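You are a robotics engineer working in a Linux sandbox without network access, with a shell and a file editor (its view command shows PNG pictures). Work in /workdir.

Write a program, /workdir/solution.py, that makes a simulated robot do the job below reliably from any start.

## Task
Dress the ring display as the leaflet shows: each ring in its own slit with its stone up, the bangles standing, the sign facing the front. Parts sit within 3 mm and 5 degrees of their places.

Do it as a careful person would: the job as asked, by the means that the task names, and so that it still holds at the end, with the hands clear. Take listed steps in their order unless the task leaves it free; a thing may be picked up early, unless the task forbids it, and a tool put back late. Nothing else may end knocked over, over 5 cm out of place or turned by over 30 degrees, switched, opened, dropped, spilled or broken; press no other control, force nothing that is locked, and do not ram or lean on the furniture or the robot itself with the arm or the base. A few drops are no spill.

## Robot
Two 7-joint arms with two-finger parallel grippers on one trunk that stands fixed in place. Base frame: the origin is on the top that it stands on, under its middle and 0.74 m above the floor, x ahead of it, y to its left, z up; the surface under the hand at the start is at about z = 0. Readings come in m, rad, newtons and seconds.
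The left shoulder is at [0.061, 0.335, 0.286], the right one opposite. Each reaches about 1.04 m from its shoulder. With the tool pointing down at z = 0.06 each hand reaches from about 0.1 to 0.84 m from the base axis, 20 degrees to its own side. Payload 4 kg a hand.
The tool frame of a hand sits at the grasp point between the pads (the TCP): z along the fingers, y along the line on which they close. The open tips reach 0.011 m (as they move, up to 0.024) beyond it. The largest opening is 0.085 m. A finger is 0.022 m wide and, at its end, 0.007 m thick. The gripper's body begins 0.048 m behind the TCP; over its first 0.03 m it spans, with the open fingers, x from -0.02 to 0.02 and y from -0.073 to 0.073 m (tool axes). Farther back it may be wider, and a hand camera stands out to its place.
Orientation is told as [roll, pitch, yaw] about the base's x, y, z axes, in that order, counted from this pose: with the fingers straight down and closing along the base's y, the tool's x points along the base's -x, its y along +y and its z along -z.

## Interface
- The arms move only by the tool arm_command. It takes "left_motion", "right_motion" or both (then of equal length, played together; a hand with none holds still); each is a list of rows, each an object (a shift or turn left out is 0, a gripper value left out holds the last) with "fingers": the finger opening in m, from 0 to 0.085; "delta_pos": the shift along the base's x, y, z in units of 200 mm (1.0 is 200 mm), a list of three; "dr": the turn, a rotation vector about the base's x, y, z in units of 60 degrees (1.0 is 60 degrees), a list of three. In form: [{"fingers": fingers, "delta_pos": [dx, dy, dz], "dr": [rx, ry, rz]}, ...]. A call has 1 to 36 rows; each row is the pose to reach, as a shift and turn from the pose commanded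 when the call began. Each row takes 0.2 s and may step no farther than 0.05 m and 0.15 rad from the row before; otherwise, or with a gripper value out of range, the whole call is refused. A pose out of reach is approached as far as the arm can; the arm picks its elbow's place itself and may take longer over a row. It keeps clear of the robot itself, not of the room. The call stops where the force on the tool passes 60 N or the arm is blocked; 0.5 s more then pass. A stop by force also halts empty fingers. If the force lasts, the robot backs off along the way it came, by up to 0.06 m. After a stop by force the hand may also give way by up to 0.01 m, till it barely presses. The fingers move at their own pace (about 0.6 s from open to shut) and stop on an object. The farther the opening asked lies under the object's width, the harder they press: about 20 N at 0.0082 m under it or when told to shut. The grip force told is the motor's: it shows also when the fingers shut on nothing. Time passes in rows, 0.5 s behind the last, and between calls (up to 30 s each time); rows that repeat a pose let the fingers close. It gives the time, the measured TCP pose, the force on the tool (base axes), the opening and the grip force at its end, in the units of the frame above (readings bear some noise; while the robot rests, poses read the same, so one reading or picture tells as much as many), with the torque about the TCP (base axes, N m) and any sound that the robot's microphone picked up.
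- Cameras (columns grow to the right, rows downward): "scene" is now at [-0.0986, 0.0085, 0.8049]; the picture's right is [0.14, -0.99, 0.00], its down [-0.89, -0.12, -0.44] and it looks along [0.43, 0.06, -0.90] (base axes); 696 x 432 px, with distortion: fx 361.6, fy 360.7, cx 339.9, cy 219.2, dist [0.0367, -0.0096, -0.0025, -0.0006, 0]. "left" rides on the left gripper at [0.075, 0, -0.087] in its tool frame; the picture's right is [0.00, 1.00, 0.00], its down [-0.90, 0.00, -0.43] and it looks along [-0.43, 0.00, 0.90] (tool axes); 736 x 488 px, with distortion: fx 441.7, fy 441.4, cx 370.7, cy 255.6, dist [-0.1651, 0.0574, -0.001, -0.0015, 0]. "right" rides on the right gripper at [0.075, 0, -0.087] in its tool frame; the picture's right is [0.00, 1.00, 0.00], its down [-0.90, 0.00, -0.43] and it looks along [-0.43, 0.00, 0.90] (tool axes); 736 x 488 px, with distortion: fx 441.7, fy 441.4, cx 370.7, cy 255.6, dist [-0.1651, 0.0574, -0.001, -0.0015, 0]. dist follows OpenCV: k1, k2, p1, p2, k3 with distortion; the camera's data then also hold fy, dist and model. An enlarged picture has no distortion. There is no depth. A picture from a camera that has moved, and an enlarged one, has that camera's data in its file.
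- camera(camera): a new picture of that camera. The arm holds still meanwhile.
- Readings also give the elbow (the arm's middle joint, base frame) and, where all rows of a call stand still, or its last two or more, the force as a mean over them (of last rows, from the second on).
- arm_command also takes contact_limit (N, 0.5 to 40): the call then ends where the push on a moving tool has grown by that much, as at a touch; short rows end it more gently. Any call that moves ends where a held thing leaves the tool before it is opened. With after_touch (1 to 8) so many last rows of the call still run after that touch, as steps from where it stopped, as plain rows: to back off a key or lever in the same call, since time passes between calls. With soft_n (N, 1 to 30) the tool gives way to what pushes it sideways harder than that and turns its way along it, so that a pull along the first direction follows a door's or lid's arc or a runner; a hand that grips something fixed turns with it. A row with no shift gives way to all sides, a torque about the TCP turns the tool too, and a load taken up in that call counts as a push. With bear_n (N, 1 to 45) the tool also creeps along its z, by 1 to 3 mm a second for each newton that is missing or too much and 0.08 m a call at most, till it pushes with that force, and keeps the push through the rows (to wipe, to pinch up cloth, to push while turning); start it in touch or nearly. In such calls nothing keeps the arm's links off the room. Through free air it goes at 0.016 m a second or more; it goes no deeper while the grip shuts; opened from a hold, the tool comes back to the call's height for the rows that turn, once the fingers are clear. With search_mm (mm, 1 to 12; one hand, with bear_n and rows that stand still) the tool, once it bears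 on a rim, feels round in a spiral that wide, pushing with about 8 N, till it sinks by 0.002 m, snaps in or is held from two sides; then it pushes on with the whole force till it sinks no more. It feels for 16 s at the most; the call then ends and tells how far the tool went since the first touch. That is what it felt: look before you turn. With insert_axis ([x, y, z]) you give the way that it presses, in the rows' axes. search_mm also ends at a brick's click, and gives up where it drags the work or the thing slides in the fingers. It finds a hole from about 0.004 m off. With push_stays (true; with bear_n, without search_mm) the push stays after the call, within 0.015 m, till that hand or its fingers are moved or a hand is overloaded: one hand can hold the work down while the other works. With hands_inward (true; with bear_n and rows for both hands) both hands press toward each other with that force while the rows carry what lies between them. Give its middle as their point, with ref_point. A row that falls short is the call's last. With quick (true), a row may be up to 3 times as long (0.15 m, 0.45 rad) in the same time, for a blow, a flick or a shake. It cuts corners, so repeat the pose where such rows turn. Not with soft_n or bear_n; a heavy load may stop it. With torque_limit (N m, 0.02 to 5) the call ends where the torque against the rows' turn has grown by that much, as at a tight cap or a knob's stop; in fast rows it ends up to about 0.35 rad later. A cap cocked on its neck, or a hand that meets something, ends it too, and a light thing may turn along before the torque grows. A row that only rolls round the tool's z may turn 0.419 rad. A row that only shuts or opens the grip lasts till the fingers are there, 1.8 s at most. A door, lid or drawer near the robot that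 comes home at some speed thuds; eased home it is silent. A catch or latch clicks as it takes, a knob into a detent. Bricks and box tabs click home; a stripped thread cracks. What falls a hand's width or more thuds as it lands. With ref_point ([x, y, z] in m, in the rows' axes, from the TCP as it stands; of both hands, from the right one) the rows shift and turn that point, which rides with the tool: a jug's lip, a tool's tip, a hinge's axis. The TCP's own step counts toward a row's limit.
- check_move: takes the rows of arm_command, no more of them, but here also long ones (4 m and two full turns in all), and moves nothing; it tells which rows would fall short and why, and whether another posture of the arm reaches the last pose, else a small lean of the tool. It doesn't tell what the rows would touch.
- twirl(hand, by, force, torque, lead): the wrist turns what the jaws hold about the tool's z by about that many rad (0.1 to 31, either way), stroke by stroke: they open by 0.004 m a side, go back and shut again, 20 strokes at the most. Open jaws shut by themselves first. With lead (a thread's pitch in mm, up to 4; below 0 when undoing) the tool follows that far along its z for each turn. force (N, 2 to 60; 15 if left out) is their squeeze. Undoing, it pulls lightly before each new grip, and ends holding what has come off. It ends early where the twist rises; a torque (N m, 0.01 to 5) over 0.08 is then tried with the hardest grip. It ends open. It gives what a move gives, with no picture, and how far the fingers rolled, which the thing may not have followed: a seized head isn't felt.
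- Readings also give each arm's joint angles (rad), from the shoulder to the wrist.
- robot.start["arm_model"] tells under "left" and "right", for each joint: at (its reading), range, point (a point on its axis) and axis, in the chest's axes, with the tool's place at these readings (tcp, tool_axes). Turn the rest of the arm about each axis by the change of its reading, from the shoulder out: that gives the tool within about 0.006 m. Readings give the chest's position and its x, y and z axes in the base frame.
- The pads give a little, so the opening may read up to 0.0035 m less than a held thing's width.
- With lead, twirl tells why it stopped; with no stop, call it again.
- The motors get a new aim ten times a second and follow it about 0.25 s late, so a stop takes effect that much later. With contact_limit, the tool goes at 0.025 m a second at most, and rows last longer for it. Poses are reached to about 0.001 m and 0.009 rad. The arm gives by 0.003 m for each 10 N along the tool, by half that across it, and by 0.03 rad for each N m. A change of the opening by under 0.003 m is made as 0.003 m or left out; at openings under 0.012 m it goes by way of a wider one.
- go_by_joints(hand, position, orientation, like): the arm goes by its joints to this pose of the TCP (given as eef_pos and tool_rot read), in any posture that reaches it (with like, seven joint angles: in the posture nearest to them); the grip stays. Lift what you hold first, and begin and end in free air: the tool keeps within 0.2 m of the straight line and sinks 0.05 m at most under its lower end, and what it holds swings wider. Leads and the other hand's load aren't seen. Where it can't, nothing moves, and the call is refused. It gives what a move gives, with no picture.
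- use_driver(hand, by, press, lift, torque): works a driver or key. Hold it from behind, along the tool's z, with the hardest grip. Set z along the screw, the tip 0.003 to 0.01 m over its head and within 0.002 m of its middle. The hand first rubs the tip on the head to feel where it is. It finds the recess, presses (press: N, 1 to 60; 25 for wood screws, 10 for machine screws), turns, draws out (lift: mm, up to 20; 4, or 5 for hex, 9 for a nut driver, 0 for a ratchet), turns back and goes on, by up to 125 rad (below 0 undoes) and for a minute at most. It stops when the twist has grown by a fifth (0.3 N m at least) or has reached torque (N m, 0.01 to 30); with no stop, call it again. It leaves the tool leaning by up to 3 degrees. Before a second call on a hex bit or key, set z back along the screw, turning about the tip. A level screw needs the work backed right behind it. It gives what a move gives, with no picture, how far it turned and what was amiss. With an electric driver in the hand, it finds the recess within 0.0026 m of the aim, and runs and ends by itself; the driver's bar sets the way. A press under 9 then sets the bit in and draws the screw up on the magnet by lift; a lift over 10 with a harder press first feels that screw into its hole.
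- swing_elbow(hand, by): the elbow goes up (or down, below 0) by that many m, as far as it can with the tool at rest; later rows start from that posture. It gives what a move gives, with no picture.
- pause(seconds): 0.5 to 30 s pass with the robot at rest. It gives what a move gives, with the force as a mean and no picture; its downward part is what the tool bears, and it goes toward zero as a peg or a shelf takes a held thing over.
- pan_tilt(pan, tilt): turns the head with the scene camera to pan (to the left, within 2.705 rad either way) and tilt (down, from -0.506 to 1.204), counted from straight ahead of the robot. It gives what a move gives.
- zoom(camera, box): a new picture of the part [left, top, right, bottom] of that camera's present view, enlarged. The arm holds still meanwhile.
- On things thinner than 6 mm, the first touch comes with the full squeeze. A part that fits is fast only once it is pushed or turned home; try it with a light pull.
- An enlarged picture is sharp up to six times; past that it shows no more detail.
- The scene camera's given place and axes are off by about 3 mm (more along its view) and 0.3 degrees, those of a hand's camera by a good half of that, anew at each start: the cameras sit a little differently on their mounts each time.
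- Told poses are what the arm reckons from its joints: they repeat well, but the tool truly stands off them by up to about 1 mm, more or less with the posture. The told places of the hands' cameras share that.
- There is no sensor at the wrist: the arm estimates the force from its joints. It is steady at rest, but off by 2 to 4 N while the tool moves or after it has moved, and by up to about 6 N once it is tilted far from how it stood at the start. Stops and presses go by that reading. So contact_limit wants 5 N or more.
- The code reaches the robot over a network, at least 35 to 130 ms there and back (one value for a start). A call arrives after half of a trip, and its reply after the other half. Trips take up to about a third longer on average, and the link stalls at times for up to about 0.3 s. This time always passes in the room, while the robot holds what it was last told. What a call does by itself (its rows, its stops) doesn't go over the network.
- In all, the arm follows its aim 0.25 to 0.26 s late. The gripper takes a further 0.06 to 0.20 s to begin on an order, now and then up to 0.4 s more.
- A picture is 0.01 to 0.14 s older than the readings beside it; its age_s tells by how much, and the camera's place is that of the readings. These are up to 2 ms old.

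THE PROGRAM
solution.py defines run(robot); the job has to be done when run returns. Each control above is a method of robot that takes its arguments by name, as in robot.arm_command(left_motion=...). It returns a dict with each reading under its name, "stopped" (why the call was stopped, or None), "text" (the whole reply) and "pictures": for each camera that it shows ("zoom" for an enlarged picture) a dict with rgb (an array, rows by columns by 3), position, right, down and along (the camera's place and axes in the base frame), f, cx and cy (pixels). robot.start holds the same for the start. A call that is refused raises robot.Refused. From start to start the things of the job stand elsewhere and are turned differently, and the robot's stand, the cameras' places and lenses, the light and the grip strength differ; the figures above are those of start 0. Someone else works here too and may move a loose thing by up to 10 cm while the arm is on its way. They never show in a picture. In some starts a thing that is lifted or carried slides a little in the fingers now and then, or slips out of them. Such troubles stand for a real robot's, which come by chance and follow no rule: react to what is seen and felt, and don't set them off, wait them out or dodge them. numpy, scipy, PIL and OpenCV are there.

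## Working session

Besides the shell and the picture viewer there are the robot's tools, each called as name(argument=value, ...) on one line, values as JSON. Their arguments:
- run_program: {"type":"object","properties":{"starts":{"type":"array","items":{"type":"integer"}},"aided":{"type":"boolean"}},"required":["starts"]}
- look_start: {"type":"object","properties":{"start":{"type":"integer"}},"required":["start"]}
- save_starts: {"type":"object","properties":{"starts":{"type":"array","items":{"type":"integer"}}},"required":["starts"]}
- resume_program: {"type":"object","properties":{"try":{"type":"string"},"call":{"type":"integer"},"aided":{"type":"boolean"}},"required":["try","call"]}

Start 0 reads:
time: 0.0
left_eef_pos: [0.4405, 0.1327, 0.3324]
left_tool_rot: [0.0, 0.0, 0.0]
left_wrist_force: [0.0, 0.0, 0.0]
left_moment: [0.0, 0.0, 0.0]
left_finger_gap: 0.0853
left_finger_force: 0.0
left_joint angles: [0.159, 0.318, -0.445, 1.428, 0.136, 1.426, 2.536]
left_elbow: [0.1881, 0.315, 0.686]
right_eef_pos: [0.4811, -0.2531, 0.3123]
right_tool_rot: [0.002, 0.0, -0.002]
right_wrist_force: [0.0, 0.0, 0.0]
right_moment: [0.0, 0.0, 0.0]
right_finger_gap: 0.0853
right_finger_force: 0.1
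right_joint angles: [-0.574, 0.59, -1.295, 1.468, 0.565, 1.504, 2.431]
right_elbow: [0.2469, -0.463, 0.6389]
chest position: [0.0002, -0.0, 0.2858]
chest axes: [[1.0, -0.0002, 0.0], [0.0002, 1.0, 0.0], [0.0, 0.0, 1.0]]
head pan, tilt: [0.136, 1.117]
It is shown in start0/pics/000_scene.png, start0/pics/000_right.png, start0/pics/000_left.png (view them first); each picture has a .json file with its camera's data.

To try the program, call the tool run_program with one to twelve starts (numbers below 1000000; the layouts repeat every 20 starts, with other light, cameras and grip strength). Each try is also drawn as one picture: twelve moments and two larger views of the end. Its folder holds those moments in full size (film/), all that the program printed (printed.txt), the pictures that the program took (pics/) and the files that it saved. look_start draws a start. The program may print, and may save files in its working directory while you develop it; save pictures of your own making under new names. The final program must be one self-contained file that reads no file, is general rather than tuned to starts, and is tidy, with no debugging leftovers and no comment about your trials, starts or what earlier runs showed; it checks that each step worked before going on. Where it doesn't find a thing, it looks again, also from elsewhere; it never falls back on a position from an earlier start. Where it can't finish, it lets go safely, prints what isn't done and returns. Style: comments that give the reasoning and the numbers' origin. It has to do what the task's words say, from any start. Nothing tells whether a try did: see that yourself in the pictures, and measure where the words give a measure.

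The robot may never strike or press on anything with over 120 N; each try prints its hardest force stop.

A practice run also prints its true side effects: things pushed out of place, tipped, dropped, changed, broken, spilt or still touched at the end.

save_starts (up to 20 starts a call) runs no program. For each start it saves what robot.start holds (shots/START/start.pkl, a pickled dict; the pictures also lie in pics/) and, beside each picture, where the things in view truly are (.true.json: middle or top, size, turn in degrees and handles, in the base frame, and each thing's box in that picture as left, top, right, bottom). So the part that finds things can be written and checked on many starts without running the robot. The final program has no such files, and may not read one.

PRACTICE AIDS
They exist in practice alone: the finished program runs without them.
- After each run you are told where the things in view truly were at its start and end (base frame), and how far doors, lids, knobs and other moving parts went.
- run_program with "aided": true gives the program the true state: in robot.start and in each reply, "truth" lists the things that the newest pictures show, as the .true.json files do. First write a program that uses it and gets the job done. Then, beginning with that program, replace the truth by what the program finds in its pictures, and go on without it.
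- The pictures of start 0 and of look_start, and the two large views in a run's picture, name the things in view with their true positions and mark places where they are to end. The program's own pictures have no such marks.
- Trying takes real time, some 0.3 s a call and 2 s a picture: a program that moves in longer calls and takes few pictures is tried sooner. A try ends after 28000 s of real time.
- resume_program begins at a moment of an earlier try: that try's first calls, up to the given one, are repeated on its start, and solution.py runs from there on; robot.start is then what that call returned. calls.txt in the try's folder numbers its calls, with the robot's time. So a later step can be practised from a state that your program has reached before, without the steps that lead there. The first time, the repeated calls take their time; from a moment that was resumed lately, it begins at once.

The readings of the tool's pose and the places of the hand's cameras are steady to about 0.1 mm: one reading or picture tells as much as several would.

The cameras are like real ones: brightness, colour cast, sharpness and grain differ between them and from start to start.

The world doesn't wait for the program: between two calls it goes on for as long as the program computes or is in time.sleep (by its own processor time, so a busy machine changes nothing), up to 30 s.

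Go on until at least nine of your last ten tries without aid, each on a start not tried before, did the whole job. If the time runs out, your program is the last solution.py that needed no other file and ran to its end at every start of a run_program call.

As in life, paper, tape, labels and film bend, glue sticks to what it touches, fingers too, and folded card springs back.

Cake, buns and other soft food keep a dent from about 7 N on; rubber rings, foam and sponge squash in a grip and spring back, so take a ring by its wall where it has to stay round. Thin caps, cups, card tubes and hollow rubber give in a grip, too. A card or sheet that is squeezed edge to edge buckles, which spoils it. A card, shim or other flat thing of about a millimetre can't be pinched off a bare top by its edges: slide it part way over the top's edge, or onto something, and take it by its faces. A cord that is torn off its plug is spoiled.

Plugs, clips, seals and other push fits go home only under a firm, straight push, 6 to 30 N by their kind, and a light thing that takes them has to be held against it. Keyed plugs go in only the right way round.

```bash
cd /workdir; ls -laR . | head -50; cat start0/pics/*.json; nproc; free -g; python3 -V
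```

```text
.:
total 16
drwxr-xr-x  4 agent agent 4096 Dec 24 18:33 .
drwxr-xr-x 22 root  root  4096 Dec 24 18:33 ..
drwxr-xr-x  2 agent agent 4096 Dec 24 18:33 pics
drwxr-xr-x  3 agent agent 4096 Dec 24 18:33 start0

./pics:
total 8
drwxr-xr-x 2 agent agent 4096 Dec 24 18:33 .
drwxr-xr-x 4 agent agent 4096 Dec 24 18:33 ..

./start0:
total 12
drwxr-xr-x 3 agent agent 4096 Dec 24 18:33 .
drwxr-xr-x 4 agent agent 4096 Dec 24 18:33 ..
drwxr-xr-x 2 agent agent 4096 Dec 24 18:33 pics

./start0/pics:
total 1308
drwxr-xr-x 2 agent agent   4096 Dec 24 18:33 .
drwxr-xr-x 3 agent agent   4096 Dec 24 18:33 ..
-rw-r--r-- 1 agent agent    273 Jan  1  1970 000_left.json
-rw-r--r-- 1 agent agent 496941 Jan  1  1970 000_left.png
-rw-r--r-- 1 agent agent    276 Jan  1  1970 000_right.json
-rw-r--r-- 1 agent agent 410940 Jan  1  1970 000_right.png
-rw-r--r-- 1 agent agent    278 Jan  1  1970 000_scene.json
-rw-r--r-- 1 agent agent 403164 Jan  1  1970 000_scene.png
{"position": [0.3639, 0.1331, 0.42], "right": [-0.0019, 1.0, -0.0001], "down": [0.9028, 0.0018, 0.4299], "along": [0.4299, 0.0007, -0.9028], "f": 441.7, "cx": 370.7, "cy": 255.6, "fy": 441.4, "dist": [-0.1651, 0.0574, -0.001, -0.0015, 0], "model": "radial", "age_s": 0.041}{"position": [0.4066, -0.2532, 0.3999], "right": [-0.0003, 1.0, 0.0015], "down": [0.9028, -0.0005, 0.4301], "along": [0.4301, 0.0014, -0.9028], "f": 441.7, "cx": 370.7, "cy": 255.6, "fy": 441.4, "dist": [-0.1651, 0.0574, -0.001, -0.0015, 0], "model": "radial", "age_s": 0.023}{"position": [-0.0986, 0.0085, 0.8049], "right": [0.1363, -0.9907, 0.0], "down": [-0.8902, -0.1224, -0.4388], "along": [0.4347, 0.0598, -0.8986], "f": 361.6, "cx": 339.9, "cy": 219.2, "fy": 360.7, "dist": [0.0367, -0.0096, -0.0025, -0.0006, 0], "model": "radial", "age_s": 0.04}2
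               total        used        free      shared  buff/cache   available
Mem:               3           0           3           0           0           3
Swap:              0           0           0
Python 3.13.15
```

View /workdir/start0/pics/000_scene.png

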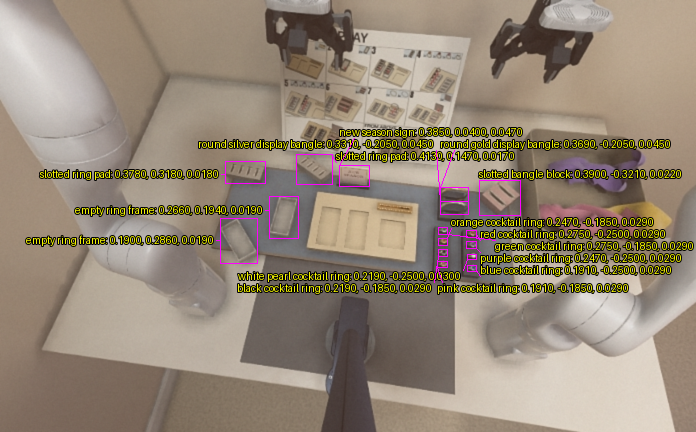

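View /workdir/start0/pics/000_right.png

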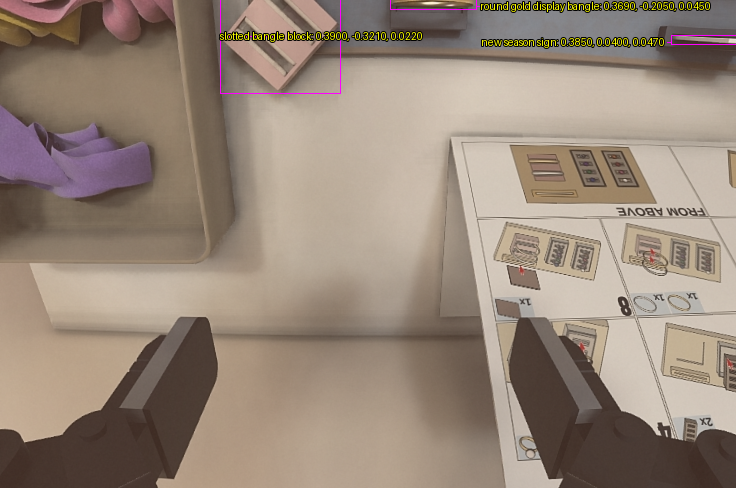

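View /workdir/start0/pics/000_left.png

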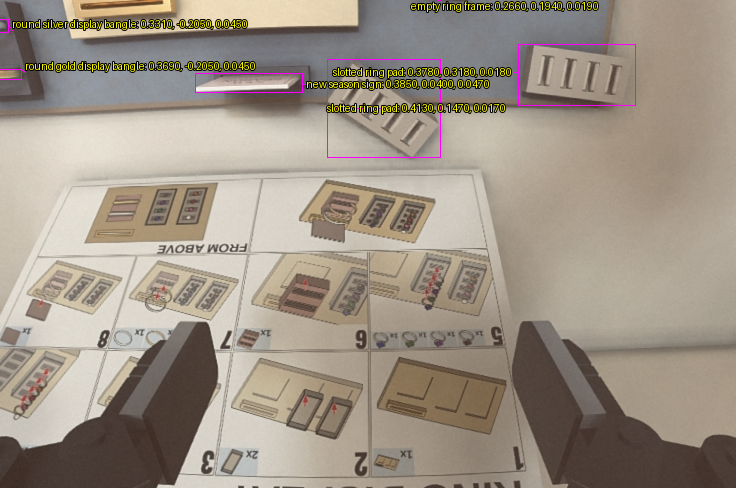

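save_starts(starts=[0,1,2,3,4,5,6,7,8,9,10,11,12,13,14,15,16,17,18,19])

```text
shots/0: start.pkl, pics/000_scene.true.json, pics/000_right.true.json, pics/000_left.true.json
shots/1: start.pkl, pics/000_scene.true.json, pics/000_right.true.json, pics/000_left.true.json
shots/2: start.pkl, pics/000_scene.true.json, pics/000_right.true.json, pics/000_left.true.json
shots/3: start.pkl, pics/000_scene.true.json, pics/000_right.true.json, pics/000_left.true.json
shots/4: start.pkl, pics/000_scene.true.json, pics/000_right.true.json, pics/000_left.true.json
shots/5: start.pkl, pics/000_scene.true.json, pics/000_right.true.json, pics/000_left.true.json
shots/6: start.pkl, pics/000_scene.true.json, pics/000_right.true.json, pics/000_left.true.json
shots/7: start.pkl, pics/000_scene.true.json, pics/000_right.true.json, pics/000_left.true.json
shots/8: start.pkl, pics/000_scene.true.json, pics/000_right.true.json, pics/000_left.true.json
shots/9: start.pkl, pics/000_scene.true.json, pics/000_right.true.json, pics/000_left.true.json
shots/10: start.pkl, pics/000_scene.true.json, pics/000_right.true.json, pics/000_left.true.json
shots/11: start.pkl, pics/000_scene.true.json, pics/000_right.true.json, pics/000_left.true.json
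shots/12: start.pkl, pics/000_scene.true.json, pics/000_right.true.json, pics/000_left.true.json
shots/13: start.pkl, pics/000_scene.true.json, pics/000_right.true.json, pics/000_left.true.json
shots/14: start.pkl, pics/000_scene.true.json, pics/000_right.true.json, pics/000_left.true.json
shots/15: start.pkl, pics/000_scene.true.json, pics/000_right.true.json, pics/000_left.true.json
shots/16: start.pkl, pics/000_scene.true.json, pics/000_right.true.json, pics/000_left.true.json
shots/17: start.pkl, pics/000_scene.true.json, pics/000_right.true.json, pics/000_left.true.json
shots/18: start.pkl, pics/000_scene.true.json, pics/000_right.true.json, pics/000_left.true.json
shots/19: start.pkl, pics/000_scene.true.json, pics/000_right.true.json, pics/000_left.true.json
```

look_start(start=1)

```text
time: 0.0
left_eef_pos: [0.5435, -0.0226, 0.3135]
left_tool_rot: [0.0, -0.004, 0.001]
left_wrist_force: [0.0, 0.0, 0.0]
left_moment: [0.0, 0.0, 0.0]
left_finger_gap: 0.0851
left_finger_force: 0.0
left_joint angles: [0.56, 0.754, -0.195, 0.735, 0.136, 1.66, 2.447]
left_elbow: [0.306, 0.182, 0.5938]
right_eef_pos: [0.4722, -0.4741, 0.3409]
right_tool_rot: [0.0, 0.0, -0.002]
right_wrist_force: [0.0, 0.0, 0.0]
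right_moment: [0.0, 0.0, 0.0]
right_finger_gap: 0.0851
right_finger_force: 0.1
right_joint angles: [0.291, 0.382, 0.948, 1.414, -0.309, 1.501, -2.499]
right_elbow: [0.217, -0.291, 0.6741]
chest position: [0.0001, 0.0, 0.286]
chest axes: [[1.0, 0.0, 0.0], [0.0, 1.0, 0.0], [0.0, 0.0, 1.0]]
head pan, tilt: [-0.148, 1.164]
pictures: runs/002_start1/pics/000_scene.png, runs/002_start1/pics/000_right.png, runs/002_start1/pics/000_left.png
```

```bash
cd /workdir; ls -R shots/0 runs; cat shots/0/pics/000_scene.true.json; python3 -c "
import pickle
d=pickle.load(open('shots/0/start.pkl','rb'))
for k,v in d.items():
    if k=='pictures':
        for c,p in v.items(): print(c,{a:(b if a!='rgb' else b.shape) for a,b in p.items()})
    else: print(k,repr(v))
"; pip list 2>/dev/null
```

```text
runs:
002_start1

runs/002_start1:
pics

runs/002_start1/pics:
000_left.json
000_left.png
000_right.json
000_right.png
000_scene.json
000_scene.png

shots/0:
pics
start.pkl

shots/0/pics:
000_left.json
000_left.png
000_left.true.json
000_right.json
000_right.png
000_right.true.json
000_scene.json
000_scene.png
000_scene.true.json
{"time_s": 0.0, "things": [{"name": "empty ring frame", "centre": [0.266, 0.194, 0.019], "size": [0.045, 0.098, 0.019], "yaw": -92.0, "tilt": 0, "foot_top_z": [0.009, 0.028], "box": [269, 196, 298, 238]}, {"name": "slotted ring pad", "centre": [0.413, 0.147, 0.017], "size": [0.039, 0.092, 0.018], "yaw": -36.0, "tilt": 12, "foot_top_z": [0.0, 0.035], "box": [296, 154, 332, 184]}, {"name": "empty ring frame", "centre": [0.19, 0.286, 0.019], "size": [0.045, 0.098, 0.019], "yaw": -49.0, "tilt": 0, "foot_top_z": [0.009, 0.028], "box": [220, 218, 257, 263]}, {"name": "slotted ring pad", "centre": [0.378, 0.318, 0.018], "size": [0.039, 0.092, 0.018], "yaw": -4.0, "tilt": 0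, "foot_top_z": [0.009, 0.027], "box": [225, 161, 265, 183]}, {"name": "white pearl cocktail ring", "centre": [0.219, -0.25, 0.03], "size": [0.021, 0.01, 0.029], "yaw": -90.0, "tilt": 1, "foot_top_z": [0.015, 0.045], "box": [467, 254, 476, 259]}, {"name": "pink cocktail ring", "centre": [0.191, -0.185, 0.029], "size": [0.021, 0.012, 0.027], "yaw": -90.0, "tilt": 1, "foot_top_z": [0.015, 0.043], "box": [437, 261, 447, 267]}, {"name": "red cocktail ring", "centre": [0.275, -0.25, 0.029], "size": [0.021, 0.012, 0.027], "yaw": -90.0, "tilt": 1, "foot_top_z": [0.015, 0.043], "box": [466, 230, 476, 237]}, {"name": "orange cocktail ring", "centre": [0.247, -0.185, 0.029], "size": [0.021, 0.012, 0.027], "yaw": -90.0, "tilt": 1, "foot_top_z": [0.015, 0.043], "box": [438, 238, 447, 245]}, {"name": "blue cocktail ring", "centre": [0.191, -0.25, 0.029], "size": [0.021, 0.012, 0.027], "yaw": -90.0, "tilt": 1, "foot_top_z": [0.015, 0.043], "box": [467, 265, 476, 271]}, {"name": "green cocktail ring", "centre": [0.275, -0.185, 0.029], "size": [0.021, 0.012, 0.027], "yaw": -90.0, "tilt": 1, "foot_top_z": [0.015, 0.043], "box": [438, 227, 447, 234]}, {"name": "purple cocktail ring", "centre": [0.247, -0.25, 0.029], "size": [0.021, 0.012, 0.027], "yaw": -90.0, "tilt": 1, "foot_top_z": [0.015, 0.043], "box": [466, 241, 476, 248]}, {"name": "black cocktail ring", "centre": [0.219, -0.185, 0.029], "size": [0.021, 0.012, 0.027], "yaw": -90.0, "tilt": 1, "foot_top_z": [0.015, 0.043], "box": [438, 249, 447, 256]}, {"name": "slotted bangle block", "centre": [0.39, -0.321, 0.022], "size": [0.058, 0.07, 0.026], "yaw": -134.0, "tilt": 0, "foot_top_z": [0.009, 0.035], "box": [479, 180, 520, 215]}, {"name": "round gold display bangle", "centre": [0.369, -0.205, 0.045], "size": [0.062, 0.006, 0.062],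 "yaw": -90.0, "tilt": 0, "foot_top_z": [0.014, 0.076], "box": [440, 187, 468, 201]}, {"name": "round silver display bangle", "centre": [0.331, -0.205, 0.045], "size": [0.062, 0.006, 0.062], "yaw": -90.0, "tilt": 0, "foot_top_z": [0.014, 0.076], "box": [440, 201, 468, 214]}, {"name": "new season sign", "centre": [0.385, 0.04, 0.047], "size": [0.07, 0.003, 0.075], "yaw": -90.0, "tilt": 3, "foot_top_z": [0.01, 0.085], "box": [339, 165, 369, 186]}]}stopped None
text 'time: 0.0\nleft_eef_pos: [0.4405, 0.1327, 0.3324]\nleft_tool_rot: [0.0, 0.0, 0.0]\nleft_wrist_force: [0.0, 0.0, 0.0]\nleft_moment: [0.0, 0.0, 0.0]\nleft_finger_gap: 0.0853\nleft_finger_force: 0.0\nleft_joint angles: [0.159, 0.318, -0.445, 1.428, 0.136, 1.426, 2.536]\nleft_elbow: [0.1881, 0.315, 0.686]\nright_eef_pos: [0.4811, -0.2531, 0.3123]\nright_tool_rot: [0.002, 0.0, -0.002]\nright_wrist_force: [0.0, 0.0, 0.0]\nright_moment: [0.0, 0.0, 0.0]\nright_finger_gap: 0.0853\nright_finger_force: 0.1\nright_joint angles: [-0.574, 0.59, -1.295, 1.468, 0.565, 1.504, 2.431]\nright_elbow: [0.2469, -0.463, 0.6389]\nchest position: [0.0002, -0.0, 0.2858]\nchest axes: [[1.0, -0.0002, 0.0], [0.0002, 1.0, 0.0], [0.0, 0.0, 1.0]]\nhead pan, tilt: [0.136, 1.117]'
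time 0.0
left_eef_pos [0.4405, 0.1327, 0.3324]
left_tool_rot [0.0, 0.0, 0.0]
left_wrist_force [0.0, 0.0, 0.0]
left_moment [0.0, 0.0, 0.0]
left_finger_gap 0.0853
left_finger_force 0.0
left_joint angles [0.159, 0.318, -0.445, 1.428, 0.136, 1.426, 2.536]
left_elbow [0.1881, 0.315, 0.686]
right_eef_pos [0.4811, -0.2531, 0.3123]
right_tool_rot [0.002, 0.0, -0.002]
right_wrist_force [0.0, 0.0, 0.0]
right_moment [0.0, 0.0, 0.0]
right_finger_gap 0.0853
right_finger_force 0.1
right_joint angles [-0.574, 0.59, -1.295, 1.468, 0.565, 1.504, 2.431]
right_elbow [0.2469, -0.463, 0.6389]
chest position [0.0002, -0.0, 0.2858]
chest axes [[1.0, -0.0002, 0.0], [0.0002, 1.0, 0.0], [0.0, 0.0, 1.0]]
head pan, tilt [0.136, 1.117]
scene {'position': array([-0.0986,  0.0085,  0.8049]), 'right': array([ 0.1363, -0.9907,  0.    ]), 'down': array([-0.8902, -0.1224, -0.4388]), 'along': array([ 0.4347,  0.0598, -0.8986]), 'f': 361.6, 'cx': 339.9, 'cy': 219.2, 'fy': 360.7, 'dist': array([ 0.0367, -0.0096, -0.0025, -0.0006,  0.    ]), 'model': 'radial', 'age_s': 0.04, 'rgb': (432, 696, 3)}
right {'position': array([ 0.4066, -0.2532,  0.3999]), 'right': array([-3.0e-04,  1.0e+00,  1.5e-03]), 'down': array([ 9.028e-01, -5.000e-04,  4.301e-01]), 'along': array([ 0.4301,  0.0014, -0.9028]), 'f': 441.7, 'cx': 370.7, 'cy': 255.6, 'fy': 441.4, 'dist': array([-0.1651,  0.0574, -0.001 , -0.0015,  0.    ]), 'model': 'radial', 'age_s': 0.023, 'rgb': (488, 736, 3)}
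left {'position': array([0.3639, 0.1331, 0.42  ]), 'right': array([-1.9e-03,  1.0e+00, -1.0e-04]), 'down': array([0.9028, 0.0018, 0.4299]), 'along': array([ 4.299e-01,  7.000e-04, -9.028e-01]), 'f': 441.7, 'cx': 370.7, 'cy': 255.6, 'fy': 441.4, 'dist': array([-0.1651,  0.0574, -0.001 , -0.0015,  0.    ]), 'model': 'radial', 'age_s': 0.041, 'rgb': (488, 736, 3)}
arm_model {'left': {'at': [0.15935, 0.31765, -0.44576, 1.42803, 0.13614, 1.42646, 2.53544], 'range': [[-3.05433, 3.05433], [-2.19911, 2.19911], [-3.05433, 3.05433], [0.03491, 2.53073], [-3.05433, 3.05433], [-2.04204, 2.04204], [-3.05433, 3.05433]], 'point': [[0.06, 0.33, -0.1283], [0.0609, 0.3353, 0.0], [0.1267, 0.3312, 0.1999], [0.1881, 0.3155, 0.4006], [0.3543, 0.1929, 0.3715], [0.4404, 0.1331, 0.3563], [0.4402, 0.1329, 0.1888]], 'axis': [[0.0, 0.0, -1.0], [0.1588, 0.9873, 0.0], [0.3084, -0.0496, 0.95], [0.5476, 0.8259, -0.1346], [0.8138, -0.563, -0.1437], [0.5689, 0.8224, -0.0004], [-0.0001, -0.0004, -1.0]], 'slides': [False, False, False, False, False, False, False], 'tcp': [0.4402, 0.1328, 0.0468], 'tool_axes': [[-1.0, -0.001, 0.0001], [-0.001, 1.0, -0.0004], [-0.0001, -0.0004, -1.0]]}, 'right': {'at': [-0.57386, 0.58922, -1.29521, 1.46817, 0.56514, 1.50447, 2.43037], 'range': [[-3.05433, 3.05433], [-2.19911, 2.19911], [-3.05433, 3.05433], [0.03491, 2.53073], [-3.05433, 3.05433], [-2.04204, 2.04204], [-3.05433, 3.05433]], 'point': [[0.06, -0.33, -0.1283], [0.0571, -0.3345, 0.0], [0.1518, -0.4033, 0.1749], [0.2467, -0.4626, 0.3532], [0.401, -0.3227, 0.343], [0.481, -0.2537, 0.3361], [0.481, -0.2534, 0.1687]], 'axis': [[0.0, 0.0, 1.0], [0.5429, 0.8398, 0.0], [-0.4667, 0.3017, -0.8314], [-0.524, 0.6629, 0.5348], [-0.7565, -0.6507, 0.0653], [-0.6521, 0.7581, 0.0004], [-0.0005, -0.001, 1.0]], 'slides': [False, False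, False, False, False, False, False], 'tcp': [0.481, -0.2532, 0.0266], 'tool_axes': [[-1.0, 0.0008, -0.0005], [0.0008, 1.0, 0.001], [0.0005, 0.001, -1.0]]}}
```

View /workdir/runs/002_start1/pics/000_scene.png

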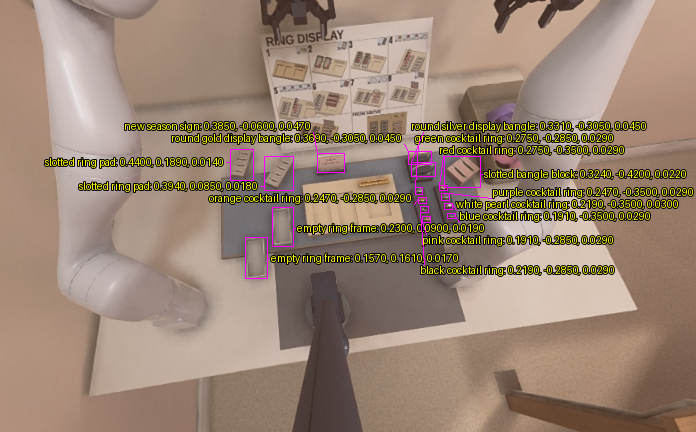

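```bash
cd /workdir; mkdir -p v; python3 -c "
import json,cv2,numpy as np
for s in range(20):
    t=json.load(open(f'shots/{s}/pics/000_scene.true.json'))['things']
    print('---',s,len(t))
    for o in t:
        if 'cocktail' in o['name']: print('   ',o['name'].split()[0],o['centre'][:2],o['yaw'],end='')
        else: print('\n ',o['name'],o['centre'],o['size'],o['yaw'],o['tilt'],o['foot_top_z'],end='')
    print()
for g in range(4):
    ims=[cv2.imread(f'shots/{s}/pics/000_scene.png') for s in range(g*6,min(20,g*6+6))]
    while len(ims)<6: ims.append(ims[0]*0)
    ims=[cv2.resize(i,(696,432)) for i in ims]
    cv2.imwrite(f'v/m{g}.png',np.vstack([np.hstack(ims[i:i+2]) for i in (0,2,4)]))
" | head -120
```

```text
--- 0 16

  empty ring frame [0.266, 0.194, 0.019] [0.045, 0.098, 0.019] -92.0 0 [0.009, 0.028]
  slotted ring pad [0.413, 0.147, 0.017] [0.039, 0.092, 0.018] -36.0 12 [0.0, 0.035]
  empty ring frame [0.19, 0.286, 0.019] [0.045, 0.098, 0.019] -49.0 0 [0.009, 0.028]
  slotted ring pad [0.378, 0.318, 0.018] [0.039, 0.092, 0.018] -4.0 0 [0.009, 0.027]    white [0.219, -0.25] -90.0    pink [0.191, -0.185] -90.0    red [0.275, -0.25] -90.0    orange [0.247, -0.185] -90.0    blue [0.191, -0.25] -90.0    green [0.275, -0.185] -90.0    purple [0.247, -0.25] -90.0    black [0.219, -0.185] -90.0
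  slotted bangle block [0.39, -0.321, 0.022] [0.058, 0.07, 0.026] -134.0 0 [0.009, 0.035]
  round gold display bangle [0.369, -0.205, 0.045] [0.062, 0.006, 0.062] -90.0 0 [0.014, 0.076]
  round silver display bangle [0.331, -0.205, 0.045] [0.062, 0.006, 0.062] -90.0 0 [0.014, 0.076]
  new season sign [0.385, 0.04, 0.047] [0.07, 0.003, 0.075] -90.0 3 [0.01, 0.085]
--- 1 16

  empty ring frame [0.23, 0.09, 0.019] [0.045, 0.098, 0.019] -90.0 0 [0.009, 0.028]
  slotted ring pad [0.394, 0.085, 0.018] [0.039, 0.092, 0.018] 57.0 0 [0.009, 0.027]
  empty ring frame [0.157, 0.161, 0.017] [0.045, 0.098, 0.019] 89.0 9 [0.0, 0.034]
  slotted ring pad [0.44, 0.189, 0.014] [0.039, 0.092, 0.018] 75.0 7 [0.0, 0.029]    white [0.219, -0.35] -90.0    pink [0.191, -0.285] -90.0    red [0.275, -0.35] -90.0    orange [0.247, -0.285] -90.0    blue [0.191, -0.35] -90.0    green [0.275, -0.285] -90.0    purple [0.247, -0.35] -90.0    black [0.219, -0.285] -90.0
  slotted bangle block [0.324, -0.42, 0.022] [0.058, 0.07, 0.026] 30.0 0 [0.009, 0.035]
  round gold display bangle [0.369, -0.305, 0.045] [0.062, 0.006, 0.062] -90.0 0 [0.014, 0.076]
  round silver display bangle [0.331, -0.305, 0.045] [0.062, 0.006, 0.062] -90.0 0 [0.014, 0.076]
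  new season sign [0.385, -0.06, 0.047] [0.07, 0.003, 0.075] -90.0 3 [0.01, 0.085]
--- 2 16

  empty ring frame [0.171, 0.25, 0.019] [0.045, 0.098, 0.019] -66.0 0 [0.009, 0.028]
  slotted ring pad [0.397, 0.235, 0.018] [0.039, 0.092, 0.018] 26.0 0 [0.009, 0.027]
  empty ring frame [0.23, 0.325, 0.019] [0.045, 0.098, 0.019] -90.0 0 [0.009, 0.028]
  slotted ring pad [0.308, 0.406, 0.017] [0.039, 0.092, 0.018] -76.0 17 [0.0, 0.034]    pink [0.191, -0.135] -90.0    blue [0.191, -0.2] -90.0    purple [0.247, -0.2] -90.0    black [0.219, -0.135] -90.0
  slotted bangle block [0.42, -0.264, 0.02] [0.058, 0.07, 0.026] 101.0 11 [0.0, 0.04]
  round gold display bangle [0.369, -0.155, 0.045] [0.062, 0.006, 0.062] -90.0 0 [0.014, 0.076]
  round silver display bangle [0.331, -0.155, 0.045] [0.062, 0.006, 0.062] -90.0 0 [0.014, 0.076]
  new season sign [0.385, 0.09, 0.047] [0.07, 0.003, 0.075] -90.0 3 [0.01, 0.085]
  ring display leaflet [0.575, 0.101, 0.133] [0.42, 0.193, 0.265] -89.0 0 [0.0, 0.265]
  ring display board [0.288, 0.05, 0.014] [0.7, 0.24, 0.027] -90.0 0 [0.0, 0.027]
  display deck [0.268, 0.05, 0.023] [0.25, 0.15, 0.027] -90.0 0 [0.009, 0.036]Traceback (most recent call last):
  File "<string>", line 8, in <module>
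    else: print('\n ',o['name'],o['centre'],o['size'],o['yaw'],o['tilt'],o['foot_top_z'],end='')
                                            ~^^^^^^^^
KeyError: 'size'
```

View /workdir/v/m0.png

```text
The path /workdir/v/m0.png does not exist. Please provide a valid path.
```

```bash
cd /workdir; mkdir -p v; python3 -c "
import json,cv2,numpy as np
seen=set()
for s in range(20):
    t=[]
    names=set()
    for c in ('scene','left','right'):
      for o in json.load(open(f'shots/{s}/pics/000_{c}.true.json'))['things']:
        k=(o['name'],str(o.get('centre')))
        if k not in names: t.append(o); names.add(k)
    print('\n---',s,len(t),end='')
    for o in t:
        if 'size' not in o or o['name'] in ('ring display leaflet',): 
            if o['name'] not in seen: print('\n',o)
            seen.add(o['name']); continue
        if 'cocktail' in o['name']: 
            if 'red' in o['name'] or 'blue' in o['name']: print('\n   ',o['name'].split()[0],o['centre'][:2],o['yaw'],end='')
        elif 'silver' in o['name'] or 'board' in o['name']: pass
        else: print('\n ',o['name'][:14],o['centre'],o['yaw'],o['tilt'],end='')
for g in range(4):
    ims=[cv2.imread(f'shots/{s}/pics/000_scene.png') for s in range(g*6,min(20,g*6+6))]
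    print([i.shape for i in ims])
    while len(ims)<6: ims.append(ims[0]*0)
    ims=[cv2.resize(i,(696,432)) for i in ims]
    cv2.imwrite(f'v/m{g}.png',np.vstack([np.hstack(ims[i:i+2]) for i in (0,2,4)]))
"
```

```text
--- 0 16
  empty ring fra [0.266, 0.194, 0.019] -92.0 0
  slotted ring p [0.413, 0.147, 0.017] -36.0 12
  empty ring fra [0.19, 0.286, 0.019] -49.0 0
  slotted ring p [0.378, 0.318, 0.018] -4.0 0
    red [0.275, -0.25] -90.0
    blue [0.191, -0.25] -90.0
  slotted bangle [0.39, -0.321, 0.022] -134.0 0
  round gold dis [0.369, -0.205, 0.045] -90.0 0
  new season sig [0.385, 0.04, 0.047] -90.0 3
--- 1 16
  empty ring fra [0.23, 0.09, 0.019] -90.0 0
  slotted ring p [0.394, 0.085, 0.018] 57.0 0
  empty ring fra [0.157, 0.161, 0.017] 89.0 9
  slotted ring p [0.44, 0.189, 0.014] 75.0 7
    red [0.275, -0.35] -90.0
    blue [0.191, -0.35] -90.0
  slotted bangle [0.324, -0.42, 0.022] 30.0 0
  round gold dis [0.369, -0.305, 0.045] -90.0 0
  new season sig [0.385, -0.06, 0.047] -90.0 3
--- 2 16
  empty ring fra [0.171, 0.25, 0.019] -66.0 0
  slotted ring p [0.397, 0.235, 0.018] 26.0 0
  empty ring fra [0.23, 0.325, 0.019] -90.0 0
  slotted ring p [0.308, 0.406, 0.017] -76.0 17
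    blue [0.191, -0.2] -90.0
  slotted bangle [0.42, -0.264, 0.02] 101.0 11
  round gold dis [0.369, -0.155, 0.045] -90.0 0
  new season sig [0.385, 0.09, 0.047] -90.0 3
 {'name': 'ring display leaflet', 'centre': [0.575, 0.101, 0.133], 'size': [0.42, 0.193, 0.265], 'yaw': -89.0, 'tilt': 0, 'foot_top_z': [0.0, 0.265], 'box': [254, 75, 396, 175]}

  display deck [0.268, 0.05, 0.023] -90.0 0
 {'name': 'pink polishing cloth', 'centre': [0.341, -0.434, 0.039], 'corners': [[0.388, -0.357, 0.016], [0.338, -0.344, 0.033], [0.288, -0.513, 0.08], [0.377, -0.536, 0.063]], 'top_z': 0.098, 'own_corners': [[0.388, -0.357, 0.016], [0.348, -0.42, 0.005], [0.377, -0.536, 0.063], [0.296, -0.391, 0.041]], 'lies_open': 0.23, 'box': [460, 199, 534, 225]}

--- 3 16
  empty ring fra [0.23, 0.19, 0.019] -90.0 0
  slotted ring p [0.348, 0.19, 0.018] -90.0 0
  empty ring fra [0.186, 0.284, 0.019] 169.0 0
  slotted ring p [0.302, 0.294, 0.018] 28.0 0
    red [0.275, -0.25] -90.0
    blue [0.191, -0.25] -90.0
  slotted bangle [0.414, -0.294, 0.021] 160.0 13
  round gold dis [0.369, -0.205, 0.045] -90.0 0
  new season sig [0.385, 0.04, 0.048] -90.0 3
--- 4 16
  empty ring fra [0.23, 0.09, 0.019] -90.0 0
  slotted ring p [0.382, 0.096, 0.018] -15.0 0
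  empty ring fra [0.182, 0.211, 0.019] 42.0 0
  slotted ring p [0.339, 0.245, 0.018] 30.0 0
    red [0.275, -0.35] -90.0
    blue [0.191, -0.35] -90.0
  slotted bangle [0.35, -0.41, 0.022] -90.0 0
  round gold dis [0.369, -0.305, 0.045] -90.0 0
  new season sig [0.385, -0.06, 0.047] -90.0 3
--- 5 16
  empty ring fra [0.23, 0.19, 0.019] -90.0 0
  slotted ring p [0.348, 0.19, 0.018] -90.0 0
  empty ring fra [0.416, 0.345, 0.017] 79.0 9
  slotted ring p [0.263, 0.27, 0.018] -127.0 0
    red [0.275, -0.25] -90.0
    blue [0.19, -0.319] -131.0
  slotted bangle [0.369, -0.324, 0.022] 159.0 0
  round gold dis [0.369, -0.205, 0.045] -90.0 0
  new season sig [0.385, 0.04, 0.047] -90.0 3
--- 6 16
  empty ring fra [0.23, 0.19, 0.019] -90.0 0
  slotted ring p [0.386, 0.173, 0.018] 80.0 0
  empty ring fra [0.435, 0.31, 0.015] -97.0 7
  slotted ring p [0.289, 0.366, 0.015] -109.0 11
    red [0.275, -0.25] -90.0
    blue [0.191, -0.25] -90.0
  slotted bangle [0.315, -0.315, 0.022] -69.0 0
  round gold dis [0.369, -0.205, 0.045] -90.0 0
  new season sig [0.385, 0.04, 0.047] -90.0 3
--- 7 16
  empty ring fra [0.23, 0.19, 0.019] -90.0 0
  slotted ring p [0.348, 0.19, 0.018] -90.0 0
  empty ring fra [0.309, 0.311, 0.019] -167.0 0
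  slotted ring p [0.423, 0.286, 0.016] 148.0 10
    red [0.275, -0.25] -90.0
    blue [0.191, -0.25] -90.0
  slotted bangle [0.319, -0.312, 0.022] -96.0 0
  round gold dis [0.369, -0.205, 0.045] -90.0 0
  new season sig [0.385, 0.04, 0.048] -90.0 3
--- 8 16
  empty ring fra [0.162, 0.242, 0.018] -74.0 9
  slotted ring p [0.378, 0.229, 0.018] 114.0 0
  empty ring fra [0.182, 0.369, 0.019] -122.0 0
  slotted ring p [0.418, 0.324, 0.016] -125.0 9
    red [0.275, -0.2] -90.0
    blue [0.191, -0.2] -90.0
  slotted bangle [0.416, -0.264, 0.021] -157.0 12
  round gold dis [0.369, -0.155, 0.045] -90.0 0
  new season sig [0.385, 0.09, 0.047] -90.0 3
--- 9 16
  empty ring fra [0.241, 0.077, 0.019] -98.0 0
  slotted ring p [0.33, 0.104, 0.018] 175.0 0
  empty ring fra [0.136, 0.201, 0.019] 89.0 0
  slotted ring p [0.238, 0.274, 0.015] -29.0 7
    red [0.225, -0.35] -90.0
    blue [0.141, -0.35] -90.0
  slotted bangle [0.345, -0.395, 0.022] -7.0 0
  round gold dis [0.319, -0.305, 0.045] -90.0 0
  new season sig [0.335, -0.06, 0.047] -90.0 3
  cloth basket [0.373, -0.6, 0.04] -90.0 0
--- 10 16
  empty ring fra [0.162, 0.175, 0.018] -97.0 10
  slotted ring p [0.396, 0.19, 0.018] -14.0 0
  empty ring fra [0.357, 0.369, 0.016] 134.0 8
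  slotted ring p [0.235, 0.344, 0.018] 164.0 0
    red [0.275, -0.25] -90.0
    blue [0.191, -0.25] -90.0
  slotted bangle [0.364, -0.294, 0.022] 1.0 0
  round gold dis [0.369, -0.205, 0.045] -90.0 0
  new season sig [0.385, 0.04, 0.047] -90.0 3
--- 11 16
  empty ring fra [0.176, 0.242, 0.019] 145.0 0
  slotted ring p [0.414, 0.228, 0.017] -24.0 13
  empty ring fra [0.43, 0.369, 0.016] 64.0 7
  slotted ring p [0.27, 0.414, 0.016] -21.0 8
    red [0.275, -0.2] -90.0
    blue [0.191, -0.2] -90.0
  slotted bangle [0.42, -0.237, 0.02] 77.0 11
  round gold dis [0.369, -0.155, 0.045] -90.0 0
  new season sig [0.385, 0.09, 0.047] -90.0 3
--- 12 16
  empty ring fra [0.23, 0.14, 0.019] -90.0 0
  slotted ring p [0.425, 0.125, 0.014] -8.0 13
  empty ring fra [0.22, 0.289, 0.019] 137.0 0
  slotted ring p [0.402, 0.244, 0.018] 99.0 0
  slotted bangle [0.412, -0.386, 0.021] 94.0 14
  round gold dis [0.369, -0.255, 0.045] -90.0 0
  new season sig [0.385, -0.01, 0.047] -90.0 3
  display deck [0.268, -0.05, 0.023] -90.0 0
  cloth basket [0.423, -0.55, 0.04] -90.0 0
 {'name': 'purple display cloth', 'centre': [0.487, -0.598, 0.034], 'corners': [[0.516, -0.508, 0.006], [0.481, -0.503, 0.013], [0.422, -0.629, 0.054], [0.506, -0.674, 0.082]], 'top_z': 0.115, 'own_corners': [[0.516, -0.508, 0.006], [0.478, -0.58, 0.005], [0.522, -0.651, 0.094], [0.504, -0.57, 0.04]], 'lies_open': 0.16, 'box': [463, 158, 525, 189]}

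--- 13 16
  empty ring fra [0.178, 0.174, 0.019] -94.0 0
  slotted ring p [0.411, 0.153, 0.018] -145.0 12
  empty ring fra [0.294, 0.235, 0.019] 174.0 0
  slotted ring p [0.257, 0.348, 0.018] -113.0 0
    red [0.275, -0.25] -90.0
    blue [0.191, -0.25] -90.0
  slotted bangle [0.391, -0.319, 0.022] -85.0 0
  round gold dis [0.369, -0.205, 0.045] -90.0 0
  new season sig [0.385, 0.04, 0.047] -90.0 3
--- 14 16
  empty ring fra [0.16, 0.179, 0.017] 91.0 9
  slotted ring p [0.359, 0.219, 0.018] -68.0 0
  empty ring fra [0.241, 0.263, 0.019] -67.0 0
  slotted ring p [0.422, 0.327, 0.016] -80.0 9
    red [0.275, -0.25] -90.0
    blue [0.191, -0.25] -90.0
  slotted bangle [0.393, -0.338, 0.022] -91.0 0
  round gold dis [0.369, -0.205, 0.045] -90.0 0
  new season sig [0.385, 0.04, 0.047] -90.0 4
--- 15 16
  empty ring fra [0.193, 0.168, 0.019] 99.0 0
  slotted ring p [0.427, 0.184, 0.014] 167.0 11
  empty ring fra [0.253, 0.366, 0.016] -155.0 8
  slotted ring p [0.402, 0.338, 0.018] 160.0 0
    red [0.275, -0.25] -90.0
    blue [0.191, -0.25] -90.0
  slotted bangle [0.381, -0.303, 0.022] 133.0 0
  round gold dis [0.369, -0.205, 0.045] -90.0 0
  new season sig [0.385, 0.04, 0.047] -90.0 3
--- 16 16
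  empty ring fra [0.203, 0.186, 0.019] 109.0 0
  slotted ring p [0.349, 0.179, 0.018] 95.0 0
  empty ring fra [0.395, 0.342, 0.019] 93.0 0
  slotted ring p [0.282, 0.308, 0.018] 8.0 0
    red [0.275, -0.25] -90.0
    blue [0.191, -0.25] -90.0
  slotted bangle [0.389, -0.326, 0.022] -93.0 0
  round gold dis [0.369, -0.205, 0.045] -90.0 0
  new season sig [0.385, 0.04, 0.047] -90.0 3
  display deck [0.268, 0.0, 0.023] -90.0 0
--- 17 16
  empty ring fra [0.181, 0.19, 0.019] 179.0 0
  slotted ring p [0.39, 0.197, 0.018] 64.0 0
  empty ring fra [0.277, 0.372, 0.016] -177.0 7
  slotted ring p [0.402, 0.315, 0.018] -179.0 0
    red [0.275, -0.25] -90.0
    blue [0.191, -0.25] -90.0
  slotted bangle [0.371, -0.329, 0.022] -8.0 0
  round gold dis [0.369, -0.205, 0.045] -90.0 0
  new season sig [0.385, 0.04, 0.047] -90.0 3
--- 18 16
  empty ring fra [0.23, 0.19, 0.019] -90.0 0
  slotted ring p [0.422, -0.079, 0.015] -174.0 15
  empty ring fra [0.208, 0.301, 0.019] -170.0 0
  slotted ring p [0.323, 0.318, 0.018] 125.0 0
    red [0.275, -0.25] -90.0
    blue [0.191, -0.25] -90.0
  slotted bangle [0.386, -0.311, 0.022] 159.0 0
  round gold dis [0.369, -0.205, 0.045] -90.0 0
  new season sig [0.385, 0.04, 0.047] -90.0 3
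--- 19 16
  empty ring fra [0.23, 0.19, 0.019] -90.0 0
  slotted ring p [0.348, 0.19, 0.018] -90.0 0
  empty ring fra [0.197, 0.317, 0.019] 32.0 0
  slotted ring p [0.448, 0.274, 0.014] 133.0 6
    red [0.275, -0.25] -90.0
    blue [0.191, -0.25] -90.0
  slotted bangle [0.368, -0.295, 0.022] -87.0 0
  round gold dis [0.369, -0.205, 0.045] -90.0 0
  new season sig [0.385, 0.04, 0.048] -90.0 3[(432, 696, 3), (432, 696, 3), (432, 696, 3), (432, 696, 3), (432, 696, 3), (432, 696, 3)]
[(432, 696, 3), (432, 696, 3), (432, 696, 3), (432, 696, 3), (432, 696, 3), (432, 696, 3)]
[(432, 696, 3), (432, 696, 3), (432, 696, 3), (432, 696, 3), (432, 696, 3), (432, 696, 3)]
[(432, 696, 3), (432, 696, 3)]
```

View /workdir/v/m0.png

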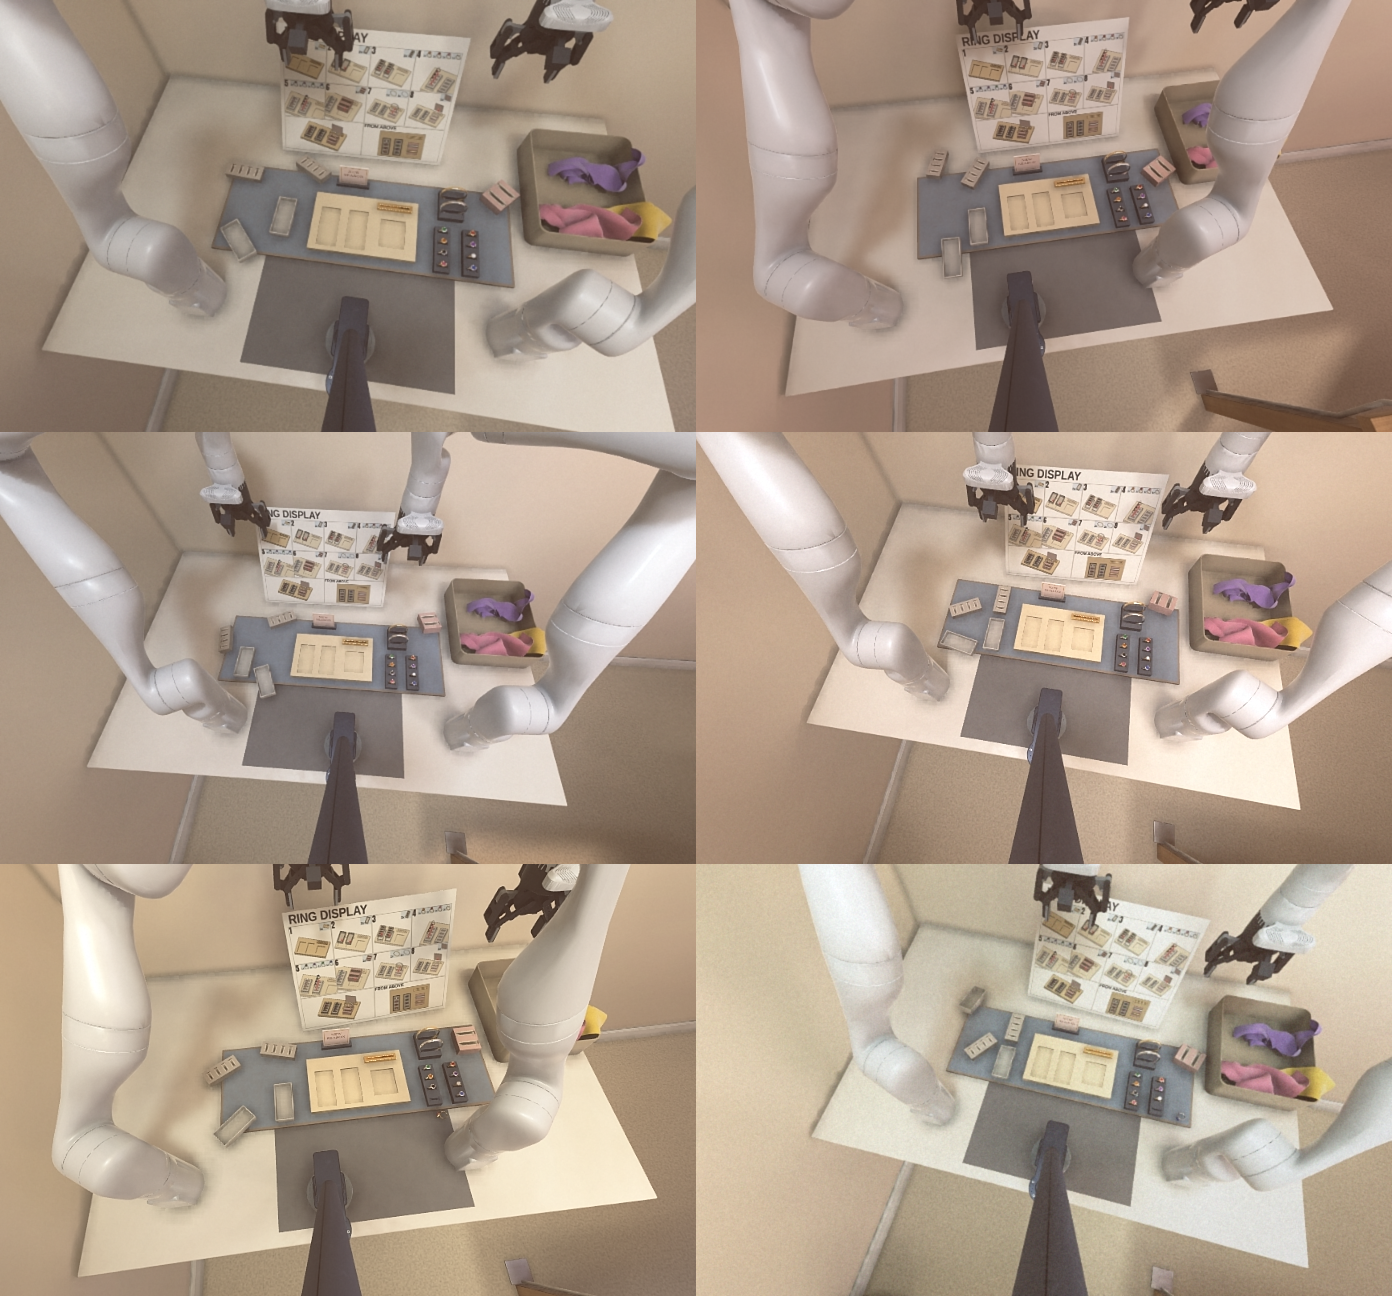

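```bash
cd /workdir; python3 -c "
import json,cv2,numpy as np
for s in range(20):
    t=[]
    names=set()
    for c in ('scene','left','right'):
      for o in json.load(open(f'shots/{s}/pics/000_{c}.true.json'))['things']:
        k=(o['name'],str(o.get('centre')))
        if k not in names: t.append(o); names.add(k)
    sg=[o for o in t if 'sign' in o['name']][0]['centre']
    dx,dy=sg[0]-.385,sg[1]-.04
    print(s,round(dx,3),round(dy,3),end=' ')
    for o in t:
        if 'cocktail' in o['name']: 
            c=o['centre']
            if o['tilt']>3 or abs(o['yaw']+90)>2 or c[2]<.028: print('\n   !!',o,'\n')
            else: print(o['name'][:3],round(c[0]-dx,3),round(c[1]-dy,3),end='; ')
    print()
"
```

```text
0 0.0 0.0 whi 0.219 -0.25; pin 0.191 -0.185; red 0.275 -0.25; ora 0.247 -0.185; blu 0.191 -0.25; gre 0.275 -0.185; pur 0.247 -0.25; bla 0.219 -0.185; 
1 0.0 -0.1 whi 0.219 -0.25; pin 0.191 -0.185; red 0.275 -0.25; ora 0.247 -0.185; blu 0.191 -0.25; gre 0.275 -0.185; pur 0.247 -0.25; bla 0.219 -0.185; 
2 0.0 0.05 pin 0.191 -0.185; blu 0.191 -0.25; pur 0.247 -0.25; bla 0.219 -0.185; 
3 0.0 0.0 whi 0.219 -0.25; pin 0.191 -0.185; red 0.275 -0.25; ora 0.247 -0.185; blu 0.191 -0.25; gre 0.275 -0.185; pur 0.247 -0.25; bla 0.219 -0.185; 
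4 0.0 -0.1 whi 0.219 -0.25; 
   !! {'name': 'pink cocktail ring', 'centre': [0.154, -0.301, 0.004], 'size': [0.021, 0.012, 0.027], 'yaw': 165.0, 'tilt': 80, 'foot_top_z': [-0.004, 0.012], 'box': [436, 247, 447, 255]} 

red 0.275 -0.25; ora 0.247 -0.185; blu 0.191 -0.25; gre 0.275 -0.185; pur 0.247 -0.25; bla 0.219 -0.185; 
5 0.0 0.0 whi 0.219 -0.25; pin 0.191 -0.185; red 0.275 -0.25; ora 0.247 -0.185; 
   !! {'name': 'blue cocktail ring', 'centre': [0.19, -0.319, 0.013], 'size': [0.021, 0.012, 0.027], 'yaw': -131.0, 'tilt': 80, 'foot_top_z': [0.005, 0.021], 'box': [480, 249, 489, 258]} 

gre 0.275 -0.185; pur 0.247 -0.25; bla 0.219 -0.185; 
6 0.0 0.0 whi 0.219 -0.25; pin 0.191 -0.185; red 0.275 -0.25; ora 0.247 -0.185; blu 0.191 -0.25; gre 0.275 -0.185; pur 0.247 -0.25; bla 0.219 -0.185; 
7 0.0 0.0 whi 0.219 -0.25; pin 0.191 -0.185; red 0.275 -0.25; ora 0.247 -0.185; blu 0.191 -0.25; gre 0.275 -0.185; pur 0.247 -0.25; bla 0.219 -0.185; 
8 0.0 0.05 whi 0.219 -0.25; pin 0.191 -0.185; red 0.275 -0.25; ora 0.247 -0.185; blu 0.191 -0.25; gre 0.275 -0.185; pur 0.247 -0.25; bla 0.219 -0.185; 
9 -0.05 -0.1 whi 0.219 -0.25; pin 0.191 -0.185; red 0.275 -0.25; blu 0.191 -0.25; pur 0.247 -0.25; bla 0.219 -0.185; 
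10 0.0 0.0 whi 0.219 -0.25; pin 0.191 -0.185; red 0.275 -0.25; ora 0.247 -0.185; blu 0.191 -0.25; gre 0.275 -0.185; pur 0.247 -0.25; bla 0.219 -0.185; 
11 0.0 0.05 whi 0.219 -0.25; pin 0.191 -0.185; red 0.275 -0.25; ora 0.247 -0.185; blu 0.191 -0.25; gre 0.275 -0.185; pur 0.247 -0.25; bla 0.219 -0.185; 
12 0.0 -0.05 gre 0.275 -0.185; bla 0.219 -0.185; 
13 0.0 0.0 whi 0.219 -0.25; pin 0.191 -0.185; red 0.275 -0.25; ora 0.247 -0.185; blu 0.191 -0.25; gre 0.275 -0.185; pur 0.247 -0.25; bla 0.219 -0.185; 
14 0.0 0.0 whi 0.219 -0.25; pin 0.191 -0.185; red 0.275 -0.25; ora 0.247 -0.185; blu 0.191 -0.25; 
   !! {'name': 'green cocktail ring', 'centre': [0.301, -0.2, 0.021], 'size': [0.021, 0.012, 0.027], 'yaw': -76.0, 'tilt': 32, 'foot_top_z': [0.005, 0.038], 'box': [372, 169, 379, 179]} 

pur 0.247 -0.25; bla 0.219 -0.185; 
15 0.0 0.0 whi 0.219 -0.25; pin 0.191 -0.185; red 0.275 -0.25; ora 0.247 -0.185; blu 0.191 -0.25; gre 0.275 -0.185; pur 0.247 -0.25; bla 0.219 -0.185; 
16 0.0 0.0 whi 0.219 -0.25; pin 0.191 -0.185; red 0.275 -0.25; blu 0.191 -0.25; pur 0.247 -0.25; bla 0.219 -0.185; 
17 0.0 0.0 whi 0.219 -0.25; pin 0.191 -0.185; red 0.275 -0.25; ora 0.247 -0.185; blu 0.191 -0.25; gre 0.275 -0.185; pur 0.247 -0.25; bla 0.219 -0.185; 
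18 0.0 0.0 whi 0.219 -0.25; pin 0.191 -0.185; red 0.275 -0.25; ora 0.247 -0.185; blu 0.191 -0.25; gre 0.275 -0.185; pur 0.247 -0.25; bla 0.219 -0.185; 
19 0.0 0.0 pin 0.191 -0.185; red 0.275 -0.25; ora 0.247 -0.185; blu 0.191 -0.25; pur 0.247 -0.25; bla 0.219 -0.185; 
```

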